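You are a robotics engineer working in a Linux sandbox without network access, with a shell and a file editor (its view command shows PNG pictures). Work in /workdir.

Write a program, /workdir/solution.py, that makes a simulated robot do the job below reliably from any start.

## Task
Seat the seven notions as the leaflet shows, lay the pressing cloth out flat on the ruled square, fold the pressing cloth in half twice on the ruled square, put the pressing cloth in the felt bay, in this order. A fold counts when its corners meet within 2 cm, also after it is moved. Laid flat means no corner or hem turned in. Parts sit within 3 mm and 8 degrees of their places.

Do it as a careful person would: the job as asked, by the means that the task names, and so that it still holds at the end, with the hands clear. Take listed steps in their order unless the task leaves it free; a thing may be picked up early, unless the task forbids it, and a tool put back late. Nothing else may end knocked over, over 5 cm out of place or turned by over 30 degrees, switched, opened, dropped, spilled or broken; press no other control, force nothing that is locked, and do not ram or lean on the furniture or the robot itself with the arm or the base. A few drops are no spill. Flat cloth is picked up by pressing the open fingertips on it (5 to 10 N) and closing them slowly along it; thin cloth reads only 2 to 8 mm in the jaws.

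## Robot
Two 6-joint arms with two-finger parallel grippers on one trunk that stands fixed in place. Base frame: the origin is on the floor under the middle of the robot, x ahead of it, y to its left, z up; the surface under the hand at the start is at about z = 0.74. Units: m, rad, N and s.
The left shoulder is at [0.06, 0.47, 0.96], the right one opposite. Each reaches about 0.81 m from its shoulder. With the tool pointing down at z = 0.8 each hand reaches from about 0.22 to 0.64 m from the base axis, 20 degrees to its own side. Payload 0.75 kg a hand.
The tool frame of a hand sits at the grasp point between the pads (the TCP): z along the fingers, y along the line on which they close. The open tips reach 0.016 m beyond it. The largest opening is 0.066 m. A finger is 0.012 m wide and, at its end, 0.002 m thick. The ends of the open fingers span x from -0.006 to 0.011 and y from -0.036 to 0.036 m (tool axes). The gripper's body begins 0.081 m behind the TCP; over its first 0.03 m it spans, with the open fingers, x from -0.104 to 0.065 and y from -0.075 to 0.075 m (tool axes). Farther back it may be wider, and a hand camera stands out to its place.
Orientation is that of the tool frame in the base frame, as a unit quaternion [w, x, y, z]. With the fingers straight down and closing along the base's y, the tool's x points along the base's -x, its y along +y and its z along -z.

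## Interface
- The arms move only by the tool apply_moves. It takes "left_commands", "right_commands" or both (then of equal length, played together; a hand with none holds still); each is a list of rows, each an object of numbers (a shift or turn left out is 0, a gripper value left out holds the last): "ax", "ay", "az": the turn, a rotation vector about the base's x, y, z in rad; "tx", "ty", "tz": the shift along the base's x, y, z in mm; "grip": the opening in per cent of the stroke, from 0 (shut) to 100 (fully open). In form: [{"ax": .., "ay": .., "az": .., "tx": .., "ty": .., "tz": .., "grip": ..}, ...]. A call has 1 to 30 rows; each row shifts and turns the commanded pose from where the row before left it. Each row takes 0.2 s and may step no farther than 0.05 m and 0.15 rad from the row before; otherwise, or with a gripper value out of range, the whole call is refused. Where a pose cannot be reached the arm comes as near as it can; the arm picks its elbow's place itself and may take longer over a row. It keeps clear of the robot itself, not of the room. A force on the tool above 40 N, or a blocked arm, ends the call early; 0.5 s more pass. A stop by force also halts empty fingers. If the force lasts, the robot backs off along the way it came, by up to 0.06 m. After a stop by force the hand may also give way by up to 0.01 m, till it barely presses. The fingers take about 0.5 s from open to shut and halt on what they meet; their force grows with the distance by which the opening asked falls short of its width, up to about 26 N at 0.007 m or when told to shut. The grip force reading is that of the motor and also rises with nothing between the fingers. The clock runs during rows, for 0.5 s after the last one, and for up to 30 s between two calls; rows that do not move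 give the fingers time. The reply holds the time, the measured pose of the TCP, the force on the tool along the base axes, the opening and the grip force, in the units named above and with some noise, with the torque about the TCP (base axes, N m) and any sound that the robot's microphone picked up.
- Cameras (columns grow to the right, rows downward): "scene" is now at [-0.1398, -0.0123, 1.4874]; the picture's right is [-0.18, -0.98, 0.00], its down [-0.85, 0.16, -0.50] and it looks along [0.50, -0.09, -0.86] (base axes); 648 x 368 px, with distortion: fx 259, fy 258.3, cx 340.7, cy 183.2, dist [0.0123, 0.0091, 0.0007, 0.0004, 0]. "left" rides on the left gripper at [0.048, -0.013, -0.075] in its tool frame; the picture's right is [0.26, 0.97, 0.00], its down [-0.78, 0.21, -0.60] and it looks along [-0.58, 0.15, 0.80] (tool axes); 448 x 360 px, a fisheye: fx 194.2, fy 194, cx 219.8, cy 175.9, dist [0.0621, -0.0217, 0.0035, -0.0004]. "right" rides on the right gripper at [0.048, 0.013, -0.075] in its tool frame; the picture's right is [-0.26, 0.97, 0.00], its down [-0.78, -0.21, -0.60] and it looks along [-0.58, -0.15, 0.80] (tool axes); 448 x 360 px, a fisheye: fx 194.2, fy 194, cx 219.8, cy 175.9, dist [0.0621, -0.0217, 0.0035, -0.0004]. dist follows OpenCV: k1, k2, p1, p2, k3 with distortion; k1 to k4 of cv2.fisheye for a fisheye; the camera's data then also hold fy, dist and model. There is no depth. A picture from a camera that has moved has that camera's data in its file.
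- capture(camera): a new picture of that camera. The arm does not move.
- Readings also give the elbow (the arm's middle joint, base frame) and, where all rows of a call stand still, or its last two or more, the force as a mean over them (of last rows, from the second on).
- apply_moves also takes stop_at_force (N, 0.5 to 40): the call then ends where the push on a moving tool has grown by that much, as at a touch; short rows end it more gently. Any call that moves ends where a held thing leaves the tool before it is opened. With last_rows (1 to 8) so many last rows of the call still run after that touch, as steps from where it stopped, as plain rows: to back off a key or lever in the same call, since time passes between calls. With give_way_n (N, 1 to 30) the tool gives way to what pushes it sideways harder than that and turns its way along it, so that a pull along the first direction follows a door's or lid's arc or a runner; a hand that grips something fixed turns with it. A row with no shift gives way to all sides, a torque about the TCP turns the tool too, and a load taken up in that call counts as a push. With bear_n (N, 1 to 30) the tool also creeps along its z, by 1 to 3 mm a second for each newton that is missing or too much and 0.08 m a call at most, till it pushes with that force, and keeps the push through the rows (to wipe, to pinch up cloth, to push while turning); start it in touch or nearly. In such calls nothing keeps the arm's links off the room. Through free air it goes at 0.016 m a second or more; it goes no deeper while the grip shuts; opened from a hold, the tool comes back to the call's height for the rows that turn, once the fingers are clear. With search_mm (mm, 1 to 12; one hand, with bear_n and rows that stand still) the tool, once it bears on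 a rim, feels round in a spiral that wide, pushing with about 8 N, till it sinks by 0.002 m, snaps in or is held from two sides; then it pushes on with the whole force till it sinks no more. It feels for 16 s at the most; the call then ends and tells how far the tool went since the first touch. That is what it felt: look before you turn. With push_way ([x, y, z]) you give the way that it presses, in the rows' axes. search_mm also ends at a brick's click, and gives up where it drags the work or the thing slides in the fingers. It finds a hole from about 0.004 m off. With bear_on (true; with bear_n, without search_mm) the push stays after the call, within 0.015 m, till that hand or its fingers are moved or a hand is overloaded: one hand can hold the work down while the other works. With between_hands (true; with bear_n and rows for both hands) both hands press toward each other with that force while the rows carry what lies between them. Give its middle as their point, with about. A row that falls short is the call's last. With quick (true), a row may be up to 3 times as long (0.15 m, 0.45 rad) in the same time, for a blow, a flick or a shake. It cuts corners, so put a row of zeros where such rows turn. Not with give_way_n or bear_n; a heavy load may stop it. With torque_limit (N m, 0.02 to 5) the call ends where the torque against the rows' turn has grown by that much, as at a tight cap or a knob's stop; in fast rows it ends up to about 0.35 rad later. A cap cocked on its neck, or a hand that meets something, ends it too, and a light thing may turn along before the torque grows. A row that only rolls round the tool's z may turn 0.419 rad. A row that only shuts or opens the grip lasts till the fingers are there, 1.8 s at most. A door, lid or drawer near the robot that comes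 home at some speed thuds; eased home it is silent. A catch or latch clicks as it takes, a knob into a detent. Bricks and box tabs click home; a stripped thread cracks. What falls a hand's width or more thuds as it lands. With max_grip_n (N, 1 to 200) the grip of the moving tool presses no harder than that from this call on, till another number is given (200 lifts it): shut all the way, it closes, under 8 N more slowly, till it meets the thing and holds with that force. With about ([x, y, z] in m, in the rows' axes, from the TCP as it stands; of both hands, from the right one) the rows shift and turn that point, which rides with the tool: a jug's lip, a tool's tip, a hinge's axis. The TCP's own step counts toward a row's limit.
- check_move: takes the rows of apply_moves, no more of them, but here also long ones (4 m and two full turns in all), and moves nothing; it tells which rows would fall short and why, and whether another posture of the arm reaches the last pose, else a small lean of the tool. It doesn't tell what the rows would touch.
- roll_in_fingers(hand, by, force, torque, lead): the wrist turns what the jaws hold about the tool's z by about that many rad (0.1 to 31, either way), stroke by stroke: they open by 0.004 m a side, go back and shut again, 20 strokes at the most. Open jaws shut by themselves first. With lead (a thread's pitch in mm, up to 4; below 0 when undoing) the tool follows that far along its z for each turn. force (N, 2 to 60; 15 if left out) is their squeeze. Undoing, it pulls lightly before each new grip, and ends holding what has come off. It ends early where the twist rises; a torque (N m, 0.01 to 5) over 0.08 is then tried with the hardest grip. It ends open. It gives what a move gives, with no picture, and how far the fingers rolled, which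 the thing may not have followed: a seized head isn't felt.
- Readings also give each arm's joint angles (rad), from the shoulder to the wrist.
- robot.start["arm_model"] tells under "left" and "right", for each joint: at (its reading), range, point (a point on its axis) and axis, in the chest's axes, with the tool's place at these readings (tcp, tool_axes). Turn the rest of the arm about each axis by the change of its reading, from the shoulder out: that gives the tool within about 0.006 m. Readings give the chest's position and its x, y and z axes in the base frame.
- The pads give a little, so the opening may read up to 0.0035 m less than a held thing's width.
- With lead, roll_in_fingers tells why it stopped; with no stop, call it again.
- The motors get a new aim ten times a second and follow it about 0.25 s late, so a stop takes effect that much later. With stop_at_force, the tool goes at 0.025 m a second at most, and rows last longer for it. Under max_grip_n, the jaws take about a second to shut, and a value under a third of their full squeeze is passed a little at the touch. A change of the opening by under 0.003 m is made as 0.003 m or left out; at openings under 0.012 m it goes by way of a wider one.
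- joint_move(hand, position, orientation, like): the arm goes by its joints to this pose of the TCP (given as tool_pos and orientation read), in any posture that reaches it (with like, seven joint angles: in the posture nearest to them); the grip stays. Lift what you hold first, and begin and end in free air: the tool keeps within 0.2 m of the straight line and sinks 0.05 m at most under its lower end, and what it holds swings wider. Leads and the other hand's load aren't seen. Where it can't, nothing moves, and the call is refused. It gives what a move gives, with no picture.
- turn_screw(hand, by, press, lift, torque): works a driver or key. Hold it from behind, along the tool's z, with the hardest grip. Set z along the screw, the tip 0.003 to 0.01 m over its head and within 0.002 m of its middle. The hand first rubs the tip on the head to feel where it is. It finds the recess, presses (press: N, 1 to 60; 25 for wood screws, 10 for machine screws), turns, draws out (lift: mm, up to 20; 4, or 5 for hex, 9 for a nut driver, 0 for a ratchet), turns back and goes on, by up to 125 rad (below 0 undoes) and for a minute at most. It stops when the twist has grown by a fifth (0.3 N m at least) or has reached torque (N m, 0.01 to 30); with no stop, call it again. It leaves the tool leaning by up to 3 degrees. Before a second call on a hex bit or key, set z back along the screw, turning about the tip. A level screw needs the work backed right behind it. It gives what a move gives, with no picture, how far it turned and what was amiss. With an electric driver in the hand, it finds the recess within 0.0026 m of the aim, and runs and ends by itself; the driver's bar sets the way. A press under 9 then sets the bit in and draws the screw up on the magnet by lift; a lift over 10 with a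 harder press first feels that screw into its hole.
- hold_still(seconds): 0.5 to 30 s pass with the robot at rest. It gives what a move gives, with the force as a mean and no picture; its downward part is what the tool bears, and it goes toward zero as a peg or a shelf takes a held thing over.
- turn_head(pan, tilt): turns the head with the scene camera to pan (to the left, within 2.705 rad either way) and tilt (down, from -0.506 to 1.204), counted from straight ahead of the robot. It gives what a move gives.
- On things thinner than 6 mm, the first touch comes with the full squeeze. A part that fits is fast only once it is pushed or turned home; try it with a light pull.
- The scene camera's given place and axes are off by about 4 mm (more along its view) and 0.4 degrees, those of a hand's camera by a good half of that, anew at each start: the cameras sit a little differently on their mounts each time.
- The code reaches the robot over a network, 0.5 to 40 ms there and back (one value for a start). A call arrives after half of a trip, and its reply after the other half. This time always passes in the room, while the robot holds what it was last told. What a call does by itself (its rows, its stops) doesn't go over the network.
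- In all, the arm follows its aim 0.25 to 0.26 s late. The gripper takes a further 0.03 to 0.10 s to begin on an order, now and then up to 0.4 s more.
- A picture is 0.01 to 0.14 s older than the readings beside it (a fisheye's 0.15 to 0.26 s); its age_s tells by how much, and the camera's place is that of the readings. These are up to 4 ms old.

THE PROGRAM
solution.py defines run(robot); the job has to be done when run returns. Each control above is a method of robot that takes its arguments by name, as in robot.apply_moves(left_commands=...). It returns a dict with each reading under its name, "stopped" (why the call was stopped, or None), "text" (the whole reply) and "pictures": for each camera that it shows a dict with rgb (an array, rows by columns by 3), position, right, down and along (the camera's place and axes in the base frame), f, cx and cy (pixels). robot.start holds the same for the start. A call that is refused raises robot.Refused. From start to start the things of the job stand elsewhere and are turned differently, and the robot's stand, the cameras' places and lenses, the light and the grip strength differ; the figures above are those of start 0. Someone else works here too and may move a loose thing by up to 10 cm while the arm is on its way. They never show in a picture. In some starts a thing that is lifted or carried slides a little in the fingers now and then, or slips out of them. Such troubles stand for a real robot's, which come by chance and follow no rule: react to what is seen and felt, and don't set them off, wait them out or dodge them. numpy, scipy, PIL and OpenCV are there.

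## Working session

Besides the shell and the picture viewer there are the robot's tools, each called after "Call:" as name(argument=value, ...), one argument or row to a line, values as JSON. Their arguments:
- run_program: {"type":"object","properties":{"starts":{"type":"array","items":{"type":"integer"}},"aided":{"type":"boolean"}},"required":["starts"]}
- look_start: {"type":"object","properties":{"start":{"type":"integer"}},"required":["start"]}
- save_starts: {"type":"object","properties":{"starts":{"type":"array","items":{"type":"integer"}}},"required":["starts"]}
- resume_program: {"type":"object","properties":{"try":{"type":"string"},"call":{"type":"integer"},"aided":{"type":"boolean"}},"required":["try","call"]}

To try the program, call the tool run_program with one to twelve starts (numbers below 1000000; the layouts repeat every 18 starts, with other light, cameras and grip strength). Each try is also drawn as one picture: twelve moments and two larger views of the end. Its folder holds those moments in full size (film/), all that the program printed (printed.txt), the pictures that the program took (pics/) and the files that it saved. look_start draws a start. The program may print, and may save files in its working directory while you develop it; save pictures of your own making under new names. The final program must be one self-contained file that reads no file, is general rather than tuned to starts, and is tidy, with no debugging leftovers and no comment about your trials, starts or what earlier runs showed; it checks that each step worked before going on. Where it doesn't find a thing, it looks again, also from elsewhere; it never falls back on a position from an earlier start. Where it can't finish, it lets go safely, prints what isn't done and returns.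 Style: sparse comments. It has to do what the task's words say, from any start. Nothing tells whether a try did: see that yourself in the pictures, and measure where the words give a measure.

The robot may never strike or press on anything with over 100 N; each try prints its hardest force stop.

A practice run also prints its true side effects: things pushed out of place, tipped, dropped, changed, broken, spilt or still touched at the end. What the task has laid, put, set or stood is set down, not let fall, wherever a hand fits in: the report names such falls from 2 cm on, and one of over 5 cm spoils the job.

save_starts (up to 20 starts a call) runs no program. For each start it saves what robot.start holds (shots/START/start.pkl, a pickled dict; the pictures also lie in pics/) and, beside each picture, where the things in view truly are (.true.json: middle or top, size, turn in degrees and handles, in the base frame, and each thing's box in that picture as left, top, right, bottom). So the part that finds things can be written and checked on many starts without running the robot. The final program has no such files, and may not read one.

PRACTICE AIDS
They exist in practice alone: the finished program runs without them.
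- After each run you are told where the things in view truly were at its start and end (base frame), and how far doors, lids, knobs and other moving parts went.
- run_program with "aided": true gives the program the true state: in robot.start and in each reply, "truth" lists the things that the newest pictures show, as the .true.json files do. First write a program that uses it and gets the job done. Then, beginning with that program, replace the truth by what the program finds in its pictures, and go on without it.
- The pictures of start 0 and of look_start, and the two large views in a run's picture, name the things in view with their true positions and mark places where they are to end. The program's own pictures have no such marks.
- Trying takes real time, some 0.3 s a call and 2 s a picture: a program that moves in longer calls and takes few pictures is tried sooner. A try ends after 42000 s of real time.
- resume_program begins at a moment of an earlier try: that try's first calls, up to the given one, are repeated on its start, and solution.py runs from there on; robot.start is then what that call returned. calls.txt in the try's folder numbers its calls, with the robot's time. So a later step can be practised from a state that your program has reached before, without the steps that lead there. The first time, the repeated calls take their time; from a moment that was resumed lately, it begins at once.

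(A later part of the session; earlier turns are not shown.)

```bash
cd /workdir && for s in 0 7 11; do echo "-- $s"; grep -v "^   off\|^   in \|^   down\|^   home\|^$" runs/084_start$s/printed.txt | head -32 | cut -c1-170; done; python3 nv.py 084_start0,084_start7 "hand pinc,seated pinc,spot pinc"
```

```text
-- 0
== call 28 t 40.7 calibrated
43 found 12 [('blue ', 3), ('red r', 3), ('black', 2), ('thimb', 1), ('tape ', 2), ('pincu', 1), ('chalk', 0)]
100 seat_notion blue reel True [0.5 0.3 0. ] tilt 0 yaw 134.0
172 seat_notion red reel True [ 0.8 -0.4  0. ] tilt 0 yaw 129.0
   [call 210 stop] stopped in row 3 (right hand): the force on the tool changed by as much as was asked; the commanded pose now lies on the row's line, as far along as th
211 seat_notion black reel False [ -9.3 460.6  -8. ] tilt 0 yaw 47.0
236 found 20 [('black', 3), ('thimb', 1), ('tape ', 2), ('pincu', 1), ('chalk', 0)]
272 seat_notion black reel True [ 0.1 -0.7  0. ] tilt 0 yaw -50.0
336 seat_notion thimble True [ 0.3 -0.9 -0.5] tilt 0 yaw 56.0
387 seat_notion tape measure False [ 52.4 350.2  -8. ] tilt 0 yaw 39.0
412 found 20 [('tape ', 1), ('pincu', 1), ('chalk', 0)]
464 seat_notion tape measure False [ 53.8 351.4  -8. ] tilt 0 yaw 38.0
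489 found 19 [('tape ', 0), ('pincu', 1), ('chalk', 0)]
559 seat_notion tape measure True [-0.9 -0.   0. ] tilt 0 yaw -87.0
611 hold r True 0.0365 [-11.7  -0.7  29. ] 0.77 [ 1.6  0.6 -3.7] 15
616 hold r True 0.0365 [-11.5  -0.3  27.4] 0.9 [ 1.8  1.6 -2.5] 15
619 hold r True 0.0365 [-11.3  -0.2  27.1] 0.86 [ 0.8  0.7 -1.7] 18
625 seat_notion pincushion True [ 0.9 -0.4  5. ] tilt 19 yaw 140.0
681 seat_notion chalk pen True [ 0.6 -1.1  0. ] tilt 0 yaw -35.0
== call 683 t 917.5 seated
100 seat_notion blue reel True [0.5 0.3 0. ] tilt 0 yaw 134.0
172 seat_notion red reel True [ 0.8 -0.4  0. ] tilt 0 yaw 129.0
211 seat_notion black reel False [ -9.3 460.6  -8. ] tilt 0 yaw 47.0
272 seat_notion black reel True [ 0.1 -0.7  0. ] tilt 0 yaw -50.0
336 seat_notion thimble True [ 0.3 -0.9 -0.5] tilt 0 yaw 56.0
387 seat_notion tape measure False [ 52.4 350.2  -8. ] tilt 0 yaw 39.0
464 seat_notion tape measure False [ 53.8 351.4  -8. ] tilt 0 yaw 38.0
559 seat_notion tape measure True [-0.9 -0.   0. ] tilt 0 yaw -87.0
625 seat_notion pincushion True [ 0.9 -0.4  5. ] tilt 19 yaw 140.0
681 seat_notion chalk pen True [ 0.6 -1.1  0. ] tilt 0 yaw -35.0
-- 7
== call 28 t 40.7 calibrated
48 found 17 [('blue ', 3), ('red r', 1), ('black', 2), ('thimb', 0), ('tape ', 2), ('pincu', 1), ('chalk', 1)]
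   [call 80 stop] stopped in row 3 (right hand): the force on the tool changed by as much as was asked; the commanded pose now lies on the row's line, as far along as the
81 seat_notion blue reel False [-12.9 339.3  -8. ] tilt 0 yaw -146.0
106 found 20 [('blue ', 3), ('red r', 1), ('black', 2), ('thimb', 0), ('tape ', 2), ('pincu', 1), ('chalk', 1)]
136 seat_notion blue reel True [0.3 0.  0. ] tilt 0 yaw 174.0
202 seat_notion red reel True [ 0.1 -0.3  0. ] tilt 0 yaw 83.0
236 spot black reel False [-81.3 -12.6   0. ] 0
236 seat_notion black reel False [ 69.1 472.7  -8. ] tilt 0 yaw -42.0
262 found 22 [('black', 1), ('thimb', 0), ('tape ', 2), ('pincu', 1), ('chalk', 1)]
   [call 299 stop] stopped in row 2 (right hand): the force on the tool changed by as much as was asked; the commanded pose now lies on the row's line, as far along as th
300 seat_notion black reel False [-10.5 459.8  -8. ] tilt 0 yaw -50.0
326 found 21 [('black', 3), ('thimb', 0), ('tape ', 2), ('pincu', 1), ('chalk', 1)]
   [call 334 stop] stopped in row 3 (right hand): the force on the tool changed by as much as was asked; the commanded pose now lies on the row's line, as far along as th
335 seat_notion black reel False [-10.6 459.8  -8. ] tilt 0 yaw -50.0
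360 found 20 [('black', 3), ('thimb', 0), ('tape ', 2), ('pincu', 1), ('chalk', 1)]
   [call 368 stop] stopped in row 3 (right hand): the force on the tool changed by as much as was asked; the commanded pose now lies on the row's line, as far along as th
369 seat_notion black reel False [-10.4 459.6  -8. ] tilt 0 yaw -50.0
394 found 20 [('black', 4), ('thimb', 0), ('tape ', 2), ('pincu', 1), ('chalk', 1)]
   [call 402 stop] stopped in row 3 (right hand): the force on the tool changed by as much as was asked; the commanded pose now lies on the row's line, as far along as th
403 seat_notion black reel False [-10.5 459.7  -8. ] tilt 0 yaw -50.0
427 found 19 [('black', 4), ('thimb', 0), ('tape ', 2), ('pincu', 1), ('chalk', 1)]
464 seat_notion black reel True [ 0.8 -1.5  0. ] tilt 0 yaw -145.0
527 seat_notion thimble True [-0.1 -0.7 -0.5] tilt 0 yaw 100.0
   [call 537 stop] stopped in row 4 (left hand): the held thing left the tool; the commanded pose is now the measured one []
588 seat_notion tape measure True [-0.3 -1.   0. ] tilt 0 yaw -90.0
610 hold l True 0.0364 [-13.    1.   26.9] 0.84 [-0.5 -2.6 -2.8] 27
648 hold r True 0.0364 [-5.7 -0.4 28. ] 0.89 [ 1.4  1.  -1.4] 10
652 hold r True 0.0364 [-5.9 -0.4 28.1] 0.91 [ 0.5  0.7 -1.7] 14
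655 hold r True 0.0364 [-6.  -0.5 28.1] 0.88 [ 0.1  0.5 -1.6] 17
661 seat_notion pincushion True [ 1.6 -0.5  5. ] tilt 19 yaw -110.0
674 hold l True 0.0145 [-3.   0.6 42.6] 0.7 [ 0.9  0.1 -1.4] 0
-- 11
== call 30 t 41.9 calibrated
45 found 12 [('blue ', 1), ('red r', 3), ('black', 2), ('thimb', 0), ('tape ', 1), ('pincu', 0), ('chalk', 3)]
110 seat_notion blue reel True [-1.2 -0.3  0. ] tilt 0 yaw -161.0
188 seat_notion red reel True [-0.9 -0.3  0. ] tilt 0 yaw 37.0
   [call 233 stop] stopped in row 3 (right hand): the force on the tool changed by as much as was asked; the commanded pose now lies on the row's line, as far along as th
234 seat_notion black reel False [-55.4 461.7  -8. ] tilt 0 yaw -56.0
258 found 20 [('black', 2), ('thimb', 0), ('tape ', 1), ('pincu', 0), ('chalk', 3)]
320 seat_notion black reel True [-0.3 -0.3  0. ] tilt 0 yaw -143.0
380 seat_notion thimble True [-0.6 -1.3 -0.5] tilt 0 yaw 171.0
   [call 428 stop] stopped in row 7 (right hand): the force on the tool changed by as much as was asked; the commanded pose now lies on the row's line, as far along as th
429 seat_notion tape measure False [  4.1 349.   -8. ] tilt 0 yaw -4.0
459 found 24 [('tape ', 1), ('pincu', 0), ('chalk', 3)]
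524 seat_notion tape measure True [-0.9  0.5  0. ] tilt 0 yaw -91.0
575 hold r True 0.0366 [-8.  -0.9 28.9] 0.75 [ 4.5 -1.3 -2.5] 13
578 hold r True 0.0366 [-7.1 -0.5 27.1] 0.91 [ 1.6  0.4 -1.6] 15
581 hold r True 0.0366 [-6.7 -0.8 26.6] 0.86 [ 2.   0.3 -0.8] 15
587 seat_notion pincushion True [0.5 0.9 5. ] tilt 18 yaw 31.0
647 seat_notion chalk pen True [-1.3  0.6  0. ] tilt 0 yaw 58.0
== call 649 t 851.4 seated
110 seat_notion blue reel True [-1.2 -0.3  0. ] tilt 0 yaw -161.0
188 seat_notion red reel True [-0.9 -0.3  0. ] tilt 0 yaw 37.0
234 seat_notion black reel False [-55.4 461.7  -8. ] tilt 0 yaw -56.0
320 seat_notion black reel True [-0.3 -0.3  0. ] tilt 0 yaw -143.0
380 seat_notion thimble True [-0.6 -1.3 -0.5] tilt 0 yaw 171.0
429 seat_notion tape measure False [  4.1 349.   -8. ] tilt 0 yaw -4.0
524 seat_notion tape measure True [-0.9  0.5  0. ] tilt 0 yaw -91.0
587 seat_notion pincushion True [0.5 0.9 5. ] tilt 18 yaw 31.0
647 seat_notion chalk pen True [-1.3  0.6  0. ] tilt 0 yaw 58.0
```

View /workdir/view/a.png

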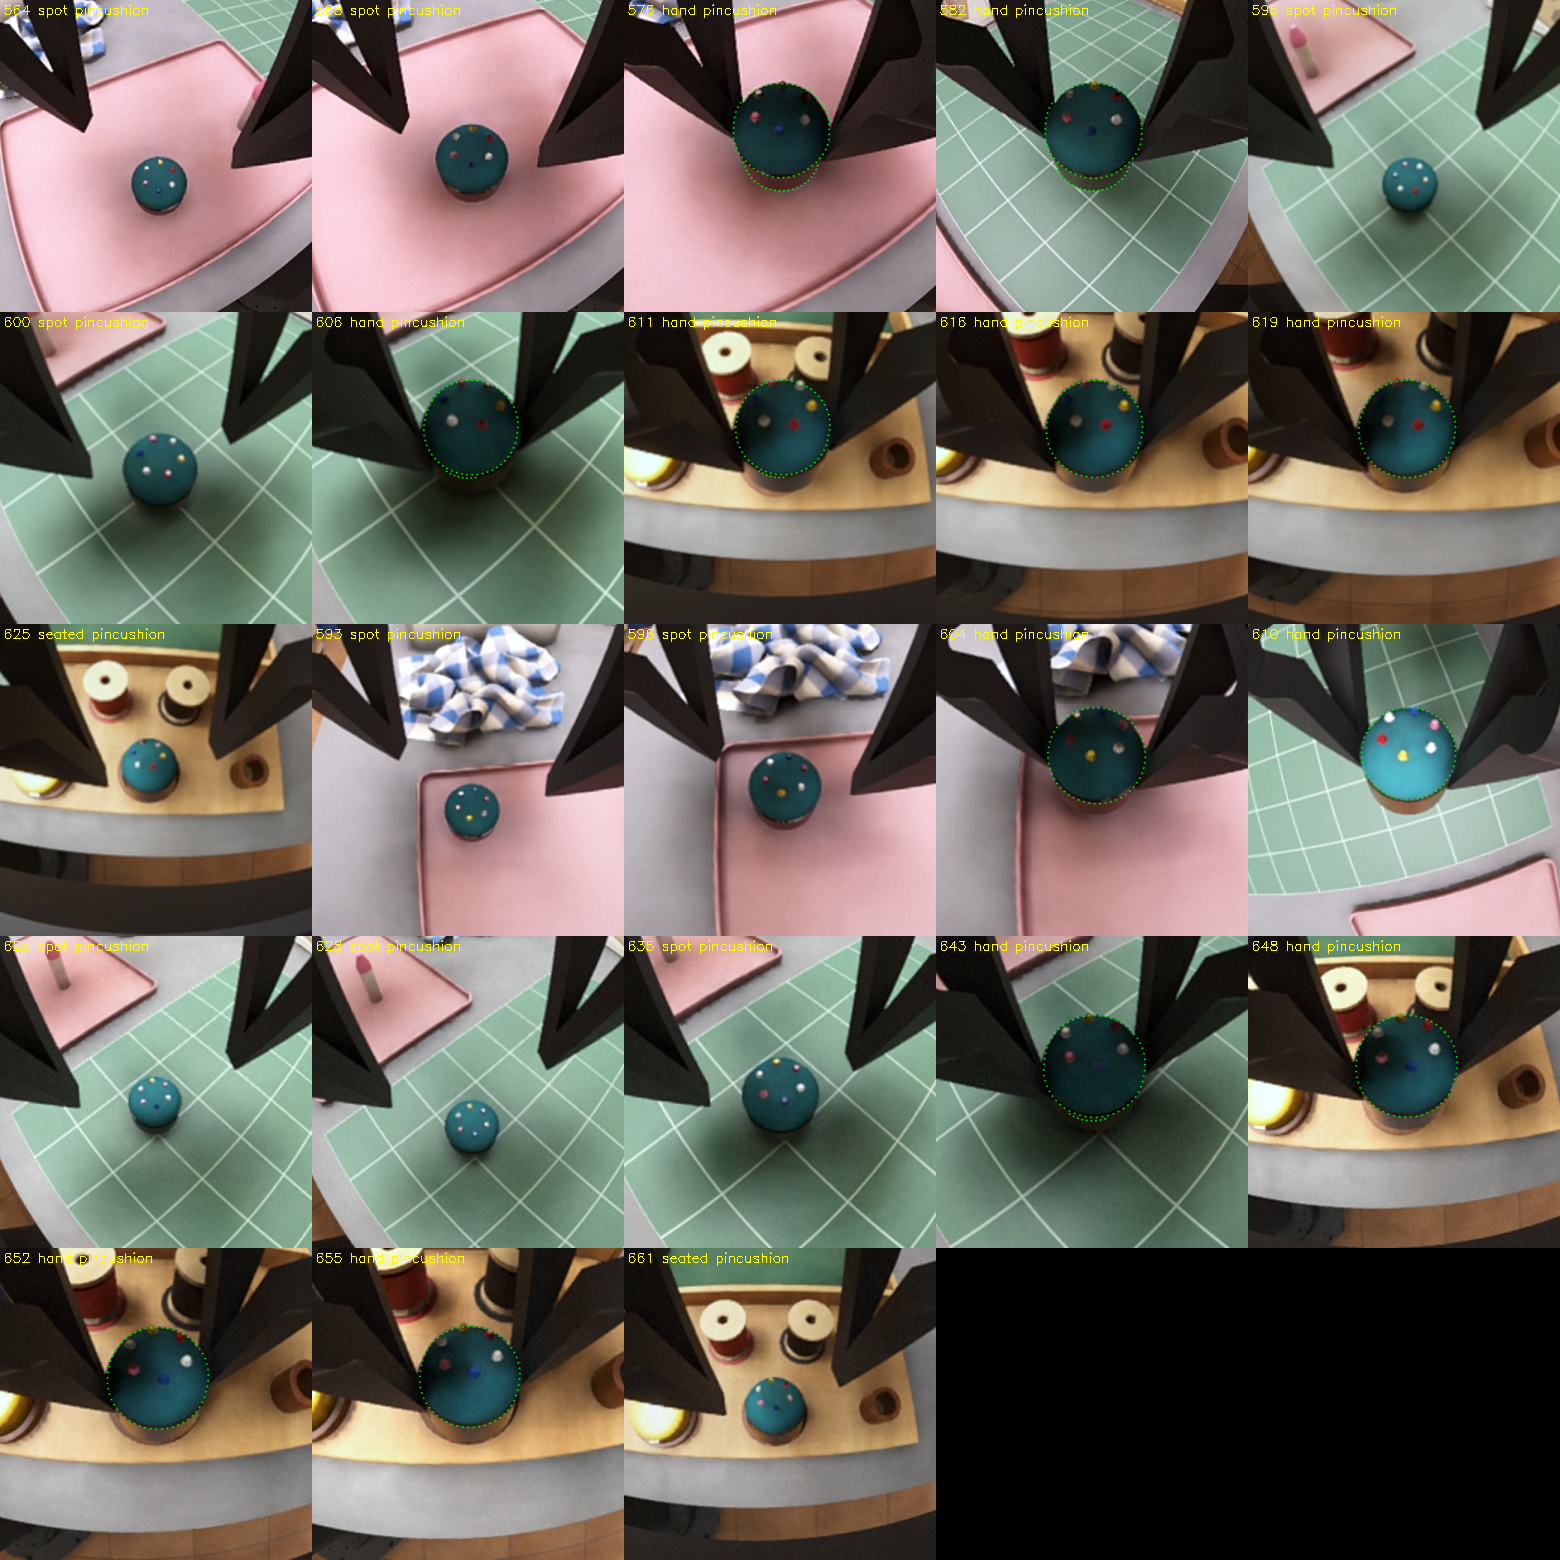

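```bash
cd /workdir && cat > t_tab2.py <<'E'
from dev import *
ims=[]; N=the_notions()[4]
for r in ['084_start0','084_start2','084_start7','084_start11']:
    for v in views(r):
        if not v.tag.startswith('spot tape') or not v.tag: continue
        c=tpos(v,'round tape measure'); d=v.pose.p-c
        if c[1]>0.05: continue
        N.pose=Pose(c-UP*0.011,np.eye(3)); v.clear=in_clear(v); s=spot(N,v); t=tab_bearing(v,s)
        P=Plan(c[0]+np.array([-.04,.04]),c[1]+np.array([-.04,.04]),0.0005,c[2]+0.003)
        im=np.clip(cv2.remap(v.rgb,v.project(P.points).astype(np.float32),None,cv2.INTER_CUBIC)[::-1,::-1],0,255).astype(np.uint8).copy()
        if t is not None: dots(im,np.array(im.shape[1::-1])-1-P.index(c+0.035*heading(t)),1,r=2.5)
        ims.append(label(im,f'{r[9:]} {v.call} {(d*1e3).round().astype(int)}'))
print(len(ims)); show('a',montage(ims[:30],9,1.0))
E
python3 t_tab2.py; cp view/a.png view/b.png; python3 - <<'E'
from dev import *
ims=[]
for r,sl in (('084_start5',slice(0,4)),('084_start3',slice(0,4)),('084_start2',slice(-15,-11))):
    V=[v for v in views(r) if v.fisheye and 'find_notions' in v.tag][sl]
    ims+=[label(upright(v)[40:].copy(),f'{r[9:]} {v.call}') for v in V]
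show('a',montage(ims,4,0.85))
E
```

```text
28
```

View /workdir/view/b.png

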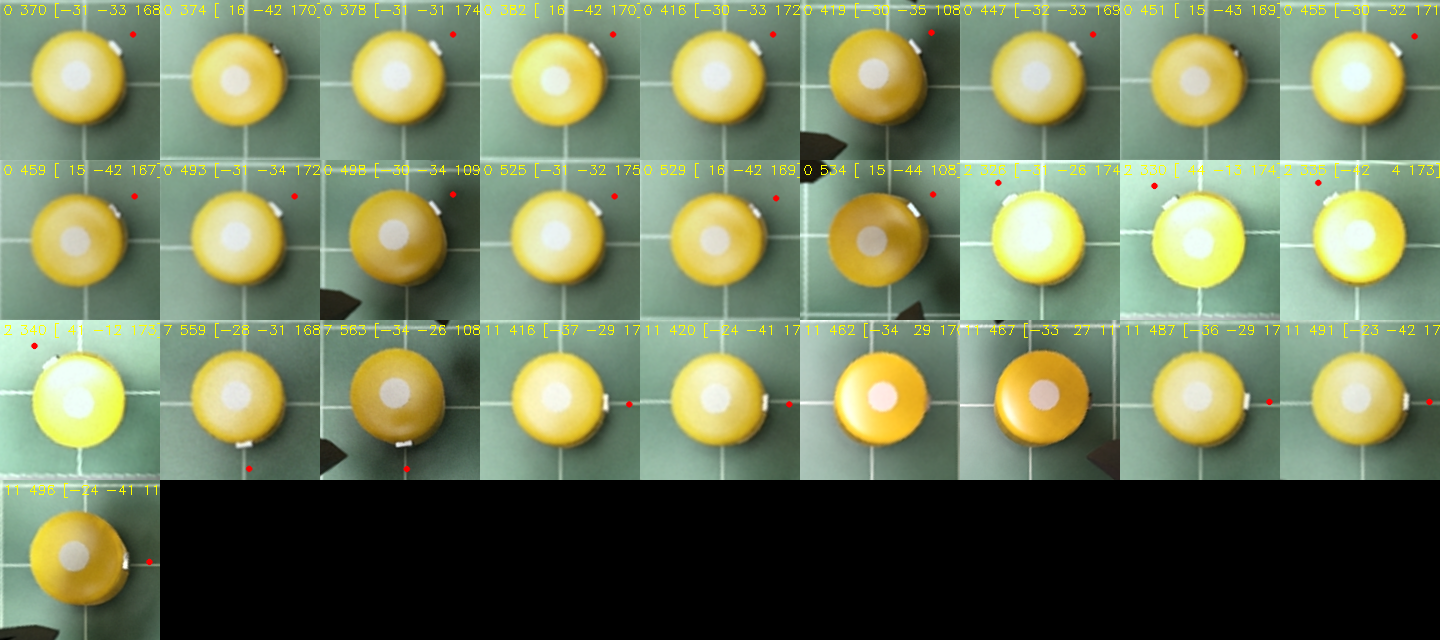

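View /workdir/view/a.png

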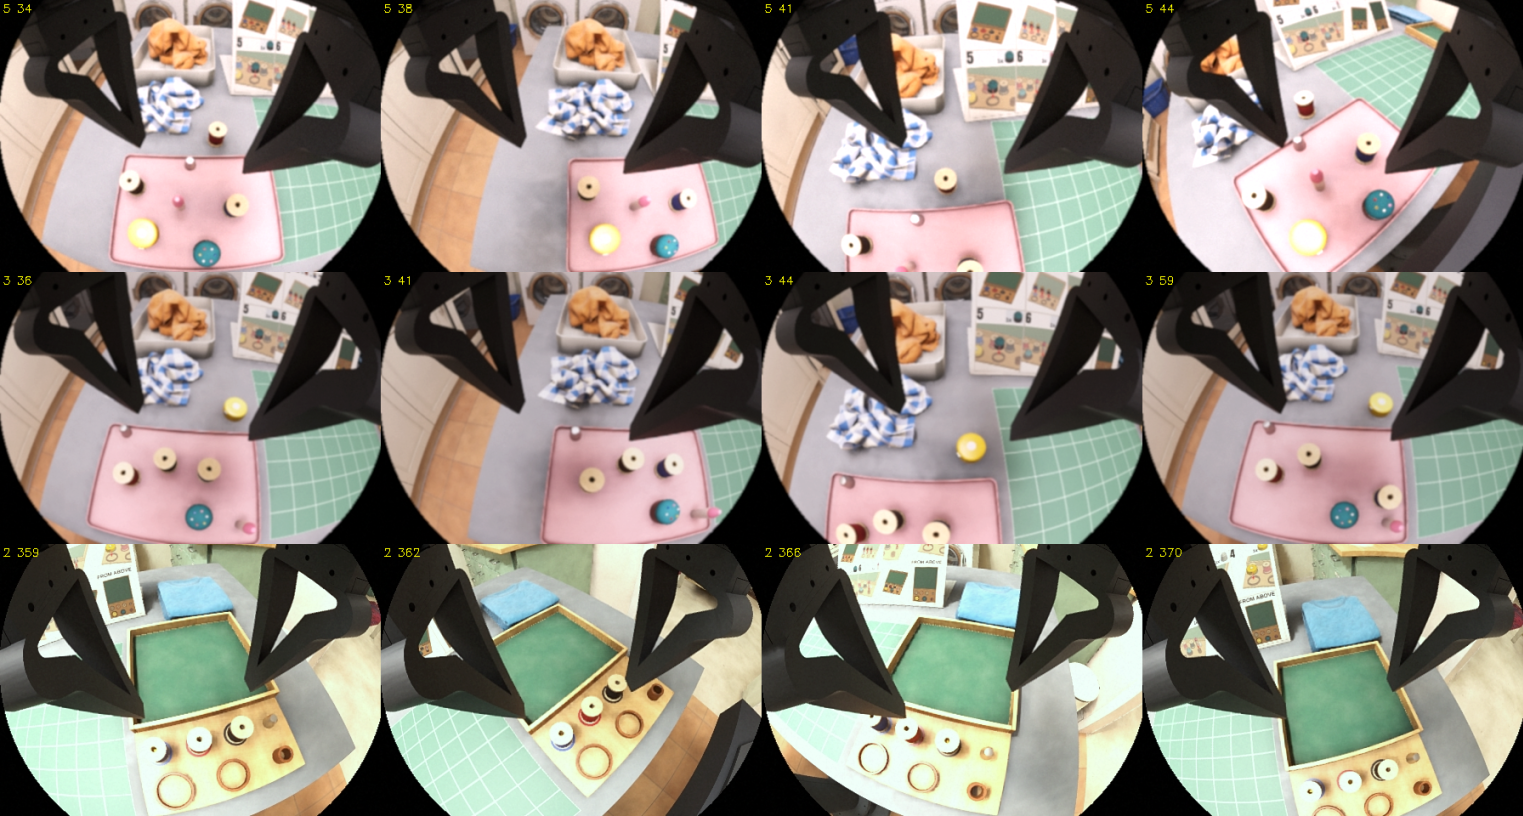

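```bash
cd /workdir && cat > t_det.py <<'E'
from dev import *
def sets():
    for r in ['084_start0','084_start2','084_start3','084_start5','084_start7','084_start11']:
        V=[v for v in views(r) if v.fisheye]; cur=[]
        for v in V:
            if 'find_notions' in v.tag: v.clear=in_clear(v); cur.append(v)
            elif cur: yield r,cur; cur=[]
        if cur: yield r,cur
if __name__=='__main__':
  N=the_notions()
  for r,V in sets():
    if len(V)<6 and V[0].call>60: continue
    print(r,V[0].call,len(V))
    for i in (0,1,2):
        p=tpos(V[-1],NAMES[i])-UP*0.02; row=[]
        for v in V:
            way=v.pose.p-p; slant=length(way[:2])/way[2]
            if slant>0.25 and length(way)<0.4:
                pts=p+0.0148*heading(bearing(way)+np.linspace(-0.6,0.6,5))+UP*(0.021-0.002/slant); uv=v.project(pts)
                if sample(v.clear,uv).min()>0.5: row.append(f"{slant:.1f}:{np.median(sample(v.rgb,uv),0).round().astype(int)}")
        print('  ',NAMES[i][:5],' '.join(row[:7]))
E
python3 t_det.py
```

```text
084_start0 36 3
   blue  0.4:[40 30 49] 0.8:[49 44 86]
   red c 0.5:[94 24 21] 0.3:[74 32 22] 0.6:[95 24 23]
   black 0.4:[40 20 12] 0.3:[56 32 22]
084_start2 35 3
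   blue  0.6:[33 38 69] 0.3:[37 33 47]
   red c 0.4:[89 27 24] 0.7:[136  33  32]
   black 0.5:[59 38 35]
084_start2 359 15
   blue  0.6:[60 48 59] 0.6:[ 49  69 128]
   red c 0.4:[139  45  33] 0.3:[127  51  31] 0.8:[131  36  32]
   black 0.3:[60 42 26] 0.6:[37 28 22] 0.3:[113  96  70] 1.0:[48 37 31]
084_start3 36 3
   blue  0.6:[49 39 70]
   red c 0.4:[112  70  56] 0.6:[99 27 27]
   black 0.4:[57 38 29] 0.4:[61 40 36]
084_start3 59 15
   blue  0.3:[74 57 60] 0.7:[54 46 78] 0.5:[34 28 49] 0.3:[92 67 71] 0.9:[31 30 49]
   red c 0.4:[98 54 43] 0.6:[102  28  29] 0.3:[132  88  74] 0.9:[106  26  26] 0.7:[83 20 19]
   black 0.3:[123  90  77] 0.4:[62 43 32] 0.4:[61 41 34] 0.3:[73 51 39] 0.7:[47 28 25] 0.6:[46 31 30] 0.5:[38 23 17]
084_start5 34 15
   blue  0.3:[83 64 72] 0.7:[ 64  54 101] 0.5:[45 37 59] 0.3:[78 53 60]
   red c 0.6:[85 25 24] 0.3:[77 39 26] 0.9:[112  34  31] 0.7:[106  34  28] 0.3:[84 35 29] 0.8:[120  35  34]
   black 0.4:[56 33 25] 0.6:[55 36 32] 0.4:[65 41 34] 0.9:[57 36 35] 0.8:[52 34 32] 0.7:[48 30 26]
084_start7 36 4
   blue  0.5:[39 31 49] 0.7:[40 38 74]
   red c 0.7:[82 24 21] 0.3:[76 31 23] 1.0:[89 24 21]
   black 0.3:[55 35 29] 0.7:[40 25 24]
084_start7 244 6
   blue  0.3:[64 45 42] 0.6:[40 29 37] 0.6:[31 42 85]
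   red c 0.4:[112  32  24] 0.4:[87 30 19] 0.8:[98 22 19]
   black 0.5:[24 21 15]
084_start11 38 3
   blue  0.4:[36 29 46] 0.7:[50 44 85]
   red c 0.4:[104  28  25] 0.6:[132  33  33]
   black 0.5:[50 30 27]
084_start11 439 6
   blue  0.5:[50 38 46] 0.6:[ 39  57 110]
   red c 0.4:[112  37  27] 0.3:[97 38 22] 0.8:[109  28  25]
   black 0.4:[82 70 50] 0.6:[29 22 15] 0.3:[90 76 56] 1.0:[38 29 24]
```

```bash
cd /workdir && python3 - <<'E'
p='src/f_notion_sight.py'; s=open(p).read()
a=s.index('    def wears_thread'); b=s.index('def tab_bearing')
s=s[:a]+'''
def thread_colour(views, foot):
    """The colour of the thread on a reel at this place, from the view that shows most of its side."""
    best = (0.42, None)
    for view in views:
        way = view.pose.p - foot
        slant = length(way[:2]) / way[2]
        if best[0] < slant < 1.3 and length(way) < 0.4:
            uv = view.project(foot + 0.0148 * heading(bearing(way) + np.linspace(-0.6, 0.6, 5)) + UP * (0.021 - 0.002 / slant))
            r, g, b = np.median(sample(view.rgb, uv), 0)
            if sample(view.clear, uv).min() > 0.5 and g < 90:
                best = (slant, "red" if r > 2.2 * g else "blue" if b > 1.12 * g + 1 else "black")
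    return best[1]


'''+s[b:]
s=s.replace('''        seen = cv2.filter2D(sample(view.clear, uv), -1, outer / outer.sum()) > 0.99
''','''        seen = (cv2.filter2D(sample(view.clear, uv), -1, outer / outer.sum()) > 0.99) & (length(plan.points - view.pose.p) < 0.35)
''')
a=s.index('def sightings')
s=s[:a]+'''def sightings(notion, views, plan, count=5):
    """Upright poses at which these views show such a thing, each after its rating, the best first."""
    responses, seen = map(np.array, zip(*(notion.response(view, plan) for view in views)))
    responses = np.sort(np.where(seen, ndimage.maximum_filter(responses, (1, 3, 3)), -9), 0)[-3:]
    mean = np.where(responses > -9, responses, 0).sum(0) / ((responses > -9).sum(0) + 0.3)
    mean = blur(mean, 1)
    peaks = np.argwhere((mean == ndimage.maximum_filter(mean, int(0.02 / plan.cell))) & (mean > 0.2))
    found = []
    for index in sorted(map(tuple, peaks), key=lambda index: -mean[index])[:count]:
        fits = [notion.fit(view, view.clear, Pose(plan.points[index], np.eye(3)), [0.003, 0.003, 0.001, 0, 0, 0], [4, 2, 2])
                for view in views if length(plan.points[index] - view.pose.p) < 0.35]
        fits = sorted((fit for fit in fits if fit.shown > 0.7), key=lambda fit: -fit.share)[:3]
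        share = np.mean([fit.share for fit in fits]) if fits else 0
        if share > 0.55:
            found.append((mean[index] * share ** 2, Pose(np.median([fit.pose.p for fit in fits], 0), np.eye(3))))
    return sorted(found, key=lambda item: -item[0])
'''
open(p,'w').write(s)
E
cat > t_det2.py <<'E'
from t_det import *
class R: pass
import time
for r,V in sets():
    if len(V)<4 and V[0].call>60: continue
    rig=R(); rig.mat=V[0].mat; t=V[-1].truth
    c=tpos(V[-1],'felt bay','top'); rig.tray=flat_pose(c[0]-0.065,c[1],0,TABLE+BOARD); plan=floor_plan(rig)
    for k in sorted({3,min(len(V),6),len(V)}):
        t0=time.time(); out=[]; N=the_notions()
        P=[tpos(V[-1],nm)-UP*n.height/2 for nm,n in zip(NAMES,N)]
        for i,n in enumerate(N):
            if i in (1,2): continue
            S=sightings(n,V[:k],plan,8); row=[]
            for sc,p in S[:6]:
                d=[length((p.p-q)[:2]) for q in P]; j=int(np.argmin(d)); ok=d[j]<0.006 and (j==i or (i==0 and j<3))
                if ok and P[j][1]<rig.mat.p[1]-0.2: continue
                if not ok and d[j]<0.03 and (P[j][1]<rig.mat.p[1]-0.2 or N[j].radius>n.radius): continue
                row.append((f'{sc:.2f}'+(str(j)+str(thread_colour(V[:k],p.p))[:3] if i==0 else '')) if ok else f'X{sc:.2f}@{(1e2*rig.mat.local(p.p)[:2]).round().astype(int)}')
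            if i==0 or P[i][1]>rig.mat.p[1]-0.2: out.append(n.name[:2]+':'+','.join(row[:4]))
        print(r[9:],V[0].call,k,' | '.join(out),round(time.time()-t0))
E
python3 t_det2.py
```

```text
0 36 3 bl:0.772Non,0.711red,0.640blu | th:0.60 | ta:0.72 | pi:0.55 | ch:0.45 1
0 220 3 bl: | th: | ta: | pi: | ch: 1
0 220 5 bl:0.252bla | th: | ta: | pi: | ch: 2
0 396 3 bl: | ta: | pi: | ch: 1
0 396 5 bl: | ta:0.43 | pi: | ch: 2
0 474 3 bl: | ta: | pi: | ch: 1
0 474 5 bl: | ta:0.39 | pi: | ch: 2
2 35 3 bl:0.681red,0.590blu,0.572bla | th:0.58 | ta:0.70 | pi:0.44 | ch:0.38 1
2 359 3 bl: | ta:X0.07@[-14 -34] | pi: | ch: 1
2 359 6 bl: | ta:X0.09@[-14 -34] | pi: | ch: 2
2 359 15 bl: | ta:0.24,X0.09@[-14 -34] | pi:0.29 | ch:0.47 5
3 36 3 bl:0.412Non,0.371red,0.320blu | th:0.35 | ta:0.65 | pi:0.55 | ch:0.38 1
3 59 3 bl:0.392Non,0.381red,0.250blu | th:0.35 | ta:0.64 | pi:0.56 | ch:0.37 1
3 59 6 bl:0.461red,0.422bla,0.300blu | th:0.40 | ta:0.67 | pi:0.56 | ch:0.40 2
3 59 15 bl:0.461red,0.450blu,0.422bla | th:0.49 | ta:0.69 | pi:0.67 | ch:0.41 5
5 34 3 bl:0.401red,0.342bla,0.250blu | th:0.40 | ta:0.45 | pi:0.53 | ch:0.28 1
5 34 6 bl:0.431red,0.362bla,0.330blu | th:0.45 | ta:0.46 | pi:0.54 | ch:0.33 2
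5 34 15 bl:0.482bla,0.450blu,0.431red | th: | ta:0.62 | pi:0.63 | ch:0.34 5
7 36 3 bl:0.680blu,0.482bla,0.391red | th:0.61 | ta:0.73 | pi:0.41 | ch:0.41 1
7 36 4 bl:0.620blu,0.482bla,0.341red | th:0.64 | ta:0.73 | pi:0.41 | ch:0.51 1
7 90 3 bl: | th: | ta: | pi: | ch: 1
7 90 5 bl:0.430blu | th: | ta: | pi: | ch: 2
7 244 3 bl: | th: | ta: | pi: | ch: 1
7 244 6 bl:0.392bla | th: | ta: | pi: | ch: 2
7 309 3 bl: | th: | ta: | pi: | ch: 1
7 309 5 bl:0.412bla | th: | ta: | pi: | ch: 2
7 344 3 bl: | th: | ta: | pi: | ch: 1
7 344 5 bl:0.332bla | th: | ta: | pi: | ch: 2
7 378 3 bl: | th: | ta: | pi: | ch: 1
7 378 5 bl:0.402bla | th: | ta: | pi: | ch: 2
7 412 3 bl: | th: | ta: | pi: | ch: 1
7 412 5 bl:0.432bla | th: | ta: | pi: | ch: 2
11 38 3 bl:0.752bla,0.721red,0.590blu | th:0.69 | ta:0.63 | pi:0.44 | ch:0.17 1
11 242 3 bl: | th: | ta: | pi: | ch: 1
11 242 5 bl:0.352bla | th: | ta: | pi: | ch: 2
11 439 3 bl: | ta: | pi: | ch: 1
11 439 6 bl: | ta:0.39 | pi: | ch: 2
```

```bash
cd /workdir && cat > t_pin.py <<'E'
from dev import *
N=the_notions()[5]; acc={}
def pinmap(view):
    r,g,b=np.moveaxis(view.rgb,-1,0)
    return blur(cv2.morphologyEx(np.clip((r+5)/(g+10),0,1).astype(np.float32),cv2.MORPH_TOPHAT,disc(5)),1.0)
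VV=[]
for r in ['084_start0','084_start7','084_start11']:
    for v in views(r):
        if v.tag.startswith(('spot pinc','hand pinc','seated pinc')):
            t=v.truth['little pincushion']; v.clear=np.ones(v.rgb.shape[:2],np.float32); v.tilt=t['tilt']
            f=N.fit(v,v.clear,Pose(tpos(v,'little pincushion')-UP*0.019,np.eye(3)),[0.003,0.003,0.002,0,0,0],[6,4,2,2],0.0145); v.f=f; v.pm=pinmap(v); VV.append((r,v))
            if t['tilt']>2: continue
            for rr in np.arange(8,15,0.5):
                for z in np.arange(32,41,0.5):
                    acc[rr,z]=acc.get((rr,z),0)+sample(v.pm,v.project(f.pose(circle([0,0,z/1e3],rr/1e3,60)[0]))).mean()
best=sorted(acc,key=acc.get)[-5:]; print(best,[round(acc[b],2) for b in best]); rr,z=best[-1]
ring=circle([0,0,z/1e3-0.022],rr/1e3,60)[0]
for r,v in VV:
    T=lattice(*[np.radians(np.arange(-30,31,2))]*2,[0]); c=v.f.pose([0,0,0.022])
    s=sample(v.pm,v.project(c+np.array([ring@turn(t).T for t in T]))).mean(1); i=np.argmax(s)
    print(r[9:],v.call,v.tag[:6],v.tilt,np.degrees(T[i][:2]),round(s[i],3),round(np.median(s),3),round(v.f.share,2),(1e3*(v.f.pose.p-tpos(v,'little pincushion')+UP*0.019)).round(1))
E
python3 t_pin.py
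```

```text
[(np.float64(9.0), np.float64(38.0)), (np.float64(9.0), np.float64(38.5)), (np.float64(9.5), np.float64(37.5)), (np.float64(9.5), np.float64(38.5)), (np.float64(9.5), np.float64(38.0))] [np.float32(3.49), np.float32(3.49), np.float32(3.5), np.float32(3.51), np.float32(3.52)]
0 564 spot p 0 [0. 2.] 0.198 0.065 0.88 [0.2 1.2 1.3]
0 568 spot p 0 [2. 2.] 0.204 0.067 0.86 [ 0.8  0.6 -1. ]
0 576 hand p 0 [ 0. -2.] 0.143 0.049 0.81 [0.8 1.  0.6]
0 582 hand p 3 [-4. -2.] 0.171 0.07 0.79 [-0.7  0.7  1.5]
0 595 spot p 0 [-2.  2.] 0.197 0.063 0.88 [-0.8 -0.5  2.2]
0 600 spot p 0 [-2.  2.] 0.176 0.059 0.91 [-0.3 -0.1 -0.3]
0 606 hand p 1 [2. 0.] 0.12 0.05 0.77 [ 1.5  1.7 -1.5]
0 611 hand p 15 [-4. 14.] 0.091 0.034 0.79 [-0.2  0.4 -0.9]
0 616 hand p 15 [-4. 14.] 0.091 0.035 0.89 [ 0.5  1.2 -2.1]
0 619 hand p 18 [-2. 16.] 0.095 0.036 0.82 [ 0.5  0.6 -1.6]
0 625 seated 19 [-6. 18.] 0.166 0.053 0.79 [ 0.9  0.7 -3.1]
7 593 spot p 0 [0. 0.] 0.203 0.066 0.86 [ 1.4  0.8 -3.1]
7 596 spot p 0 [0. 2.] 0.2 0.062 0.86 [ 0.9  0.8 -2.1]
7 604 hand p 0 [0. 0.] 0.158 0.053 0.75 [0.3 1.4 0.6]
7 610 hand p 27 [ 22. -14.] 0.154 0.037 0.82 [-0.1 -2.2 -3. ]
7 625 spot p 0 [0. 0.] 0.173 0.062 0.66 [ 0.7  0.4 -1.8]
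7 628 spot p 0 [-2.  2.] 0.185 0.061 0.86 [-0.8 -1.2  2.6]
7 635 spot p 0 [-4.  2.] 0.206 0.072 0.98 [-0.4 -0.8  0. ]
7 643 hand p 1 [0. 0.] 0.159 0.072 0.75 [ 1.3  1.1 -1. ]
7 648 hand p 10 [-2. 12.] 0.11 0.05 0.88 [ 0.   0.8 -1.3]
7 652 hand p 14 [-4. 10.] 0.099 0.046 0.91 [ 0.6  0.7 -1.7]
7 655 hand p 17 [-4. 12.] 0.096 0.043 0.89 [ 0.4  0.4 -1.6]
7 661 seated 19 [-4. 16.] 0.179 0.054 0.79 [ 0.9  0.7 -4.2]
11 528 spot p 0 [0. 2.] 0.194 0.057 0.91 [-1.7  0.4  1. ]
11 534 spot p 0 [2. 2.] 0.205 0.065 0.91 [-1.2  0.2 -0.9]
11 540 hand p 0 [0. 0.] 0.123 0.039 0.88 [-1.4 -0.1  0.7]
11 544 hand p 2 [-2. -2.] 0.163 0.064 0.79 [-0.6  0.7  1.3]
11 556 spot p 0 [0. 2.] 0.193 0.062 0.78 [-0.4 -0.5 -0.1]
11 561 spot p 0 [-2.  2.] 0.205 0.063 0.88 [-0.9 -1.   0.1]
11 570 hand p 1 [0. 0.] 0.196 0.068 0.81 [ 1.2  1.1 -1.7]
11 575 hand p 13 [ 2. 22.] 0.165 0.051 0.61 [-0.  -0.3  1.2]
11 578 hand p 15 [-2. 16.] 0.167 0.051 0.89 [ 1.1  0.1 -1.2]
11 581 hand p 15 [-2. 16.] 0.158 0.049 0.86 [ 1.8  0.3 -0.7]
11 587 seated 18 [-6. 18.] 0.191 0.055 0.75 [ 1.7 -0.8 -3.1]
```

```bash
cd /workdir && python3 - <<'E'
p='src/f_notion_sight.py'; s=open(p).read()
s=s.replace('''def thread_colour(views, foot):''','''class Pincushion(Notion):
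    def fit(self, view, clear, pose, spread, spans, above=-1.0):
        """Its outline hardly shows a tilt, but its ring of pins does."""
        fit = super().fit(view, clear, pose, [*spread[:3], 0, 0, 0], spans, 0.0145)
        if max(spread[3:]) > 0.01:
            redness = np.clip((view.rgb[..., 0] + 5) / (view.rgb[..., 1] + 10), 0, 1)
            pins = blur(cv2.morphologyEx(redness, cv2.MORPH_TOPHAT, disc(5)), 1.0)
            middle, ring = flat_pose(0, 0, 0, 0.022), circle([0, 0, 0.038], 0.0095, 60)[0]
            tilts = lattice(*(np.radians(np.arange(-30, 31, 2)) if free > 0.01 else [0] for free in spread[3:]))
            fit.pose = max((fit.pose * middle * Pose(np.zeros(3), turn(tilt)) * middle.inverse() for tilt in tilts),
                           key=lambda tilted: sample(pins, view.project(tilted(ring))).mean())
        return fit


def thread_colour(views, foot):''')
s=s.replace('Notion("pincushion"','Pincushion("pincushion"')
s=s.replace('''        if share > 0.55:
''','''        if share > 0.55 and mean[index] * share ** 2 > 0.12:
''')
open(p,'w').write(s)
p='src/f_notions.py'; s=open(p).read()
a=s.index('def lookouts('); b=s.index('def floor_plan')
s=s[:a]+'''def lookouts(rig, arm, near=None):
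    """Takes the hand to its lookouts one by one, those first that are near a given place."""
    poses = [arm.over(rig.mat([x, y, z]), yaw) for x, y, z, yaw in LOOKOUTS[arm.name]]
    for pose in poses if near is None else sorted(poses, key=lambda pose: length((pose.p - near)[:2])):
        rig.go(arm, [rise_to(arm, OVERHEAD), pose], within=0.02)
        yield


def retreat(rig, arm):
    next(lookouts(rig, arm))


'''+s[b:]
s=s.replace('''        poses = [pose for pose in sightings(notion, views, plan, 8)''','''        poses = [pose for _, pose in sightings(notion, views, plan, 12)''')
s=s.replace('''notion.wears_thread(views, pose) == notion.thread''','''thread_colour(views, pose.p) == notion.thread''')
s=s.replace('''def find_notions(rig, notions, arms):
    """Looks from more and more places while loose notions are missing."""
    views, plan = [], floor_plan(rig)
    for arm in arms:
        rig.let_go([arm], OPENING, 1)
        found = False
        for _ in lookouts(rig, arm):
            views.append(clear_look(rig, arm))
            found = len(views) >= 3 and identify(notions, views, plan)
''','''def find_notions(rig, notions, near=None):
    """Looks from more and more places while loose notions are missing."""
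    views, plan = [], floor_plan(rig)
    for arm in rig.arms[::-1 if near is not None and near[1] < rig.mat.p[1] + 0.18 else 1]:
        rig.let_go([arm], OPENING, 1)
        found = False
        for _ in lookouts(rig, arm, near):
            views.append(clear_look(rig, arm))
            found = len(views) >= 2 + (near is None) and identify(notions, views, plan)
''')
s=s.replace('''    for pose in sightings(notion, [view], plan, 3):''','''    for _, pose in sightings(notion, [view], plan, 3):''')
s=s.replace('''    for _ in range(5):
        way = choose()''','''    for _ in range(6):
        way = choose()''')
s=s.replace('''        if notion.cue is yellow and not near:''','''        if notion.cue is yellow and notion.tab is None:''')
s=s.replace('''0.007, {arm: opening}, stop_at_force=15):''','''0.007, {arm: opening}):''')
s=s.replace('''[0.002, 0.002, 0.002, 0, 0, 0], [5, 3, 2, 2], notion.ringed''','''[0.002, 0.002, 0.002, 0.02, 0.02, 0], [5, 3, 2, 2], notion.ringed''')
s=s.replace('''    off = home.local(fit.pose.p)
    print("   home", (1e3 * off).round(1), round(fit.share, 2), tray is not None)
    notion.seated = fit.share > 0.5 and length(off[:2]) < 0.0035 and off[2] < 0.005
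''','''    off = home.local(fit.pose(UP * notion.height / 2)) - UP * notion.height / 2
    tilt = length(np.cross(fit.pose.R[:, 2], home.R[:, 2]))
    print("   home", (1e3 * off).round(1), round(np.degrees(tilt), 1), round(fit.share, 2), tray is not None)
    notion.seated = fit.share > 0.5 and length(off[:2]) < 0.0035 and off[2] < 0.006 and tilt < 0.14
''')
a=s.index('def seat_notions')
s=s[:a]+'''def seat_notions(rig):
    notions = the_notions()
    find_tray(rig, notions)
    for notion in notions:
        near, relayed = None, False
        for _ in range(10):
            if notion.pose is None:
                find_notions(rig, notions, near)
            if notion.pose is None:
                break
            notion.tab = None
            arm = rig.right if length(rig.right.lean_to_reach(notion.pose.p + UP * 0.03)) == 0 else rig.left
            if relayed or (arm is rig.right and notion.cue is not yellow and plan_seating(rig, notion, obstacles(rig, notions, notion))):
                arm, relayed = rig.right, False
                if seat_notion(rig, notion, notions):
                    break
            else:
                relayed = hand_over(rig, arm, notion, notions)
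            if not relayed and notion.hold is not None and holds(arm, notion):
                relayed = stand_at_relay(rig, arm, notion, obstacles(rig, notions, notion))
            if not relayed:
                near, notion.pose = arm.pose.p, None
            if arm is rig.right:
                find_tray(rig, notions)
            retreat(rig, arm)
        if not notion.seated:
            raise Failed(f"the {notion.name} could not be seated")
        retreat(rig, rig.right)
    return notions
'''
open(p,'w').write(s)
s=open('e49.py').read()
s=s.replace('def find_notions(rig,N,arms):\n    k=SPY.n; _fn(rig,N,arms)','def find_notions(rig,N,near=None):\n    k=SPY.n; _fn(rig,N,near)')
s=s.replace('''print(s); SUM.append(s);''','''print(s); SUM.append(f"{SPY.n}{name[0]}:{n.name[:3]}{'' if r else ' FAIL'}"+(f" {length(1e3*(p-rig.tray(n.seat))):.0f}mm t{t['tilt']}" if r else '')+(f" y{t['yaw']:.0f}" if 'tape' in n.name else ''));''')
s=s.replace('''    finally: print('\\n'*25+'\\n'.join(SUM))''','''    finally: BRIEF.append(' | '.join(SUM))''')
open('e49.py','w').write(s)
s=open('devhook.py').read()
a=s.index('def devrun')
s=s[:a]+'''BRIEF=[]
def devrun(robot,body):
    global SPY
    import io, contextlib
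    SPY=Spy(robot); out=io.StringIO()
    with contextlib.redirect_stdout(out):
        try: body(SPY)
        except Failed as e: print(traceback.format_exc()[-1500:]); BRIEF.append('FAILED '+str(e))
        except Exception: print(traceback.format_exc()[-2500:]); BRIEF.append(traceback.format_exc()[-700:])
    pickle.dump((LOG,STATES),open('log.pkl','wb')); open('log.txt','w').write(out.getvalue())
    print('\\n'.join(BRIEF) if BRIEF else out.getvalue())
'''
open('devhook.py','w').write(s)
E
grep -n "BRIEF" e49.py; ./x.sh e49.py
```

```text
31:    finally: BRIEF.append(' | '.join(SUM))
```

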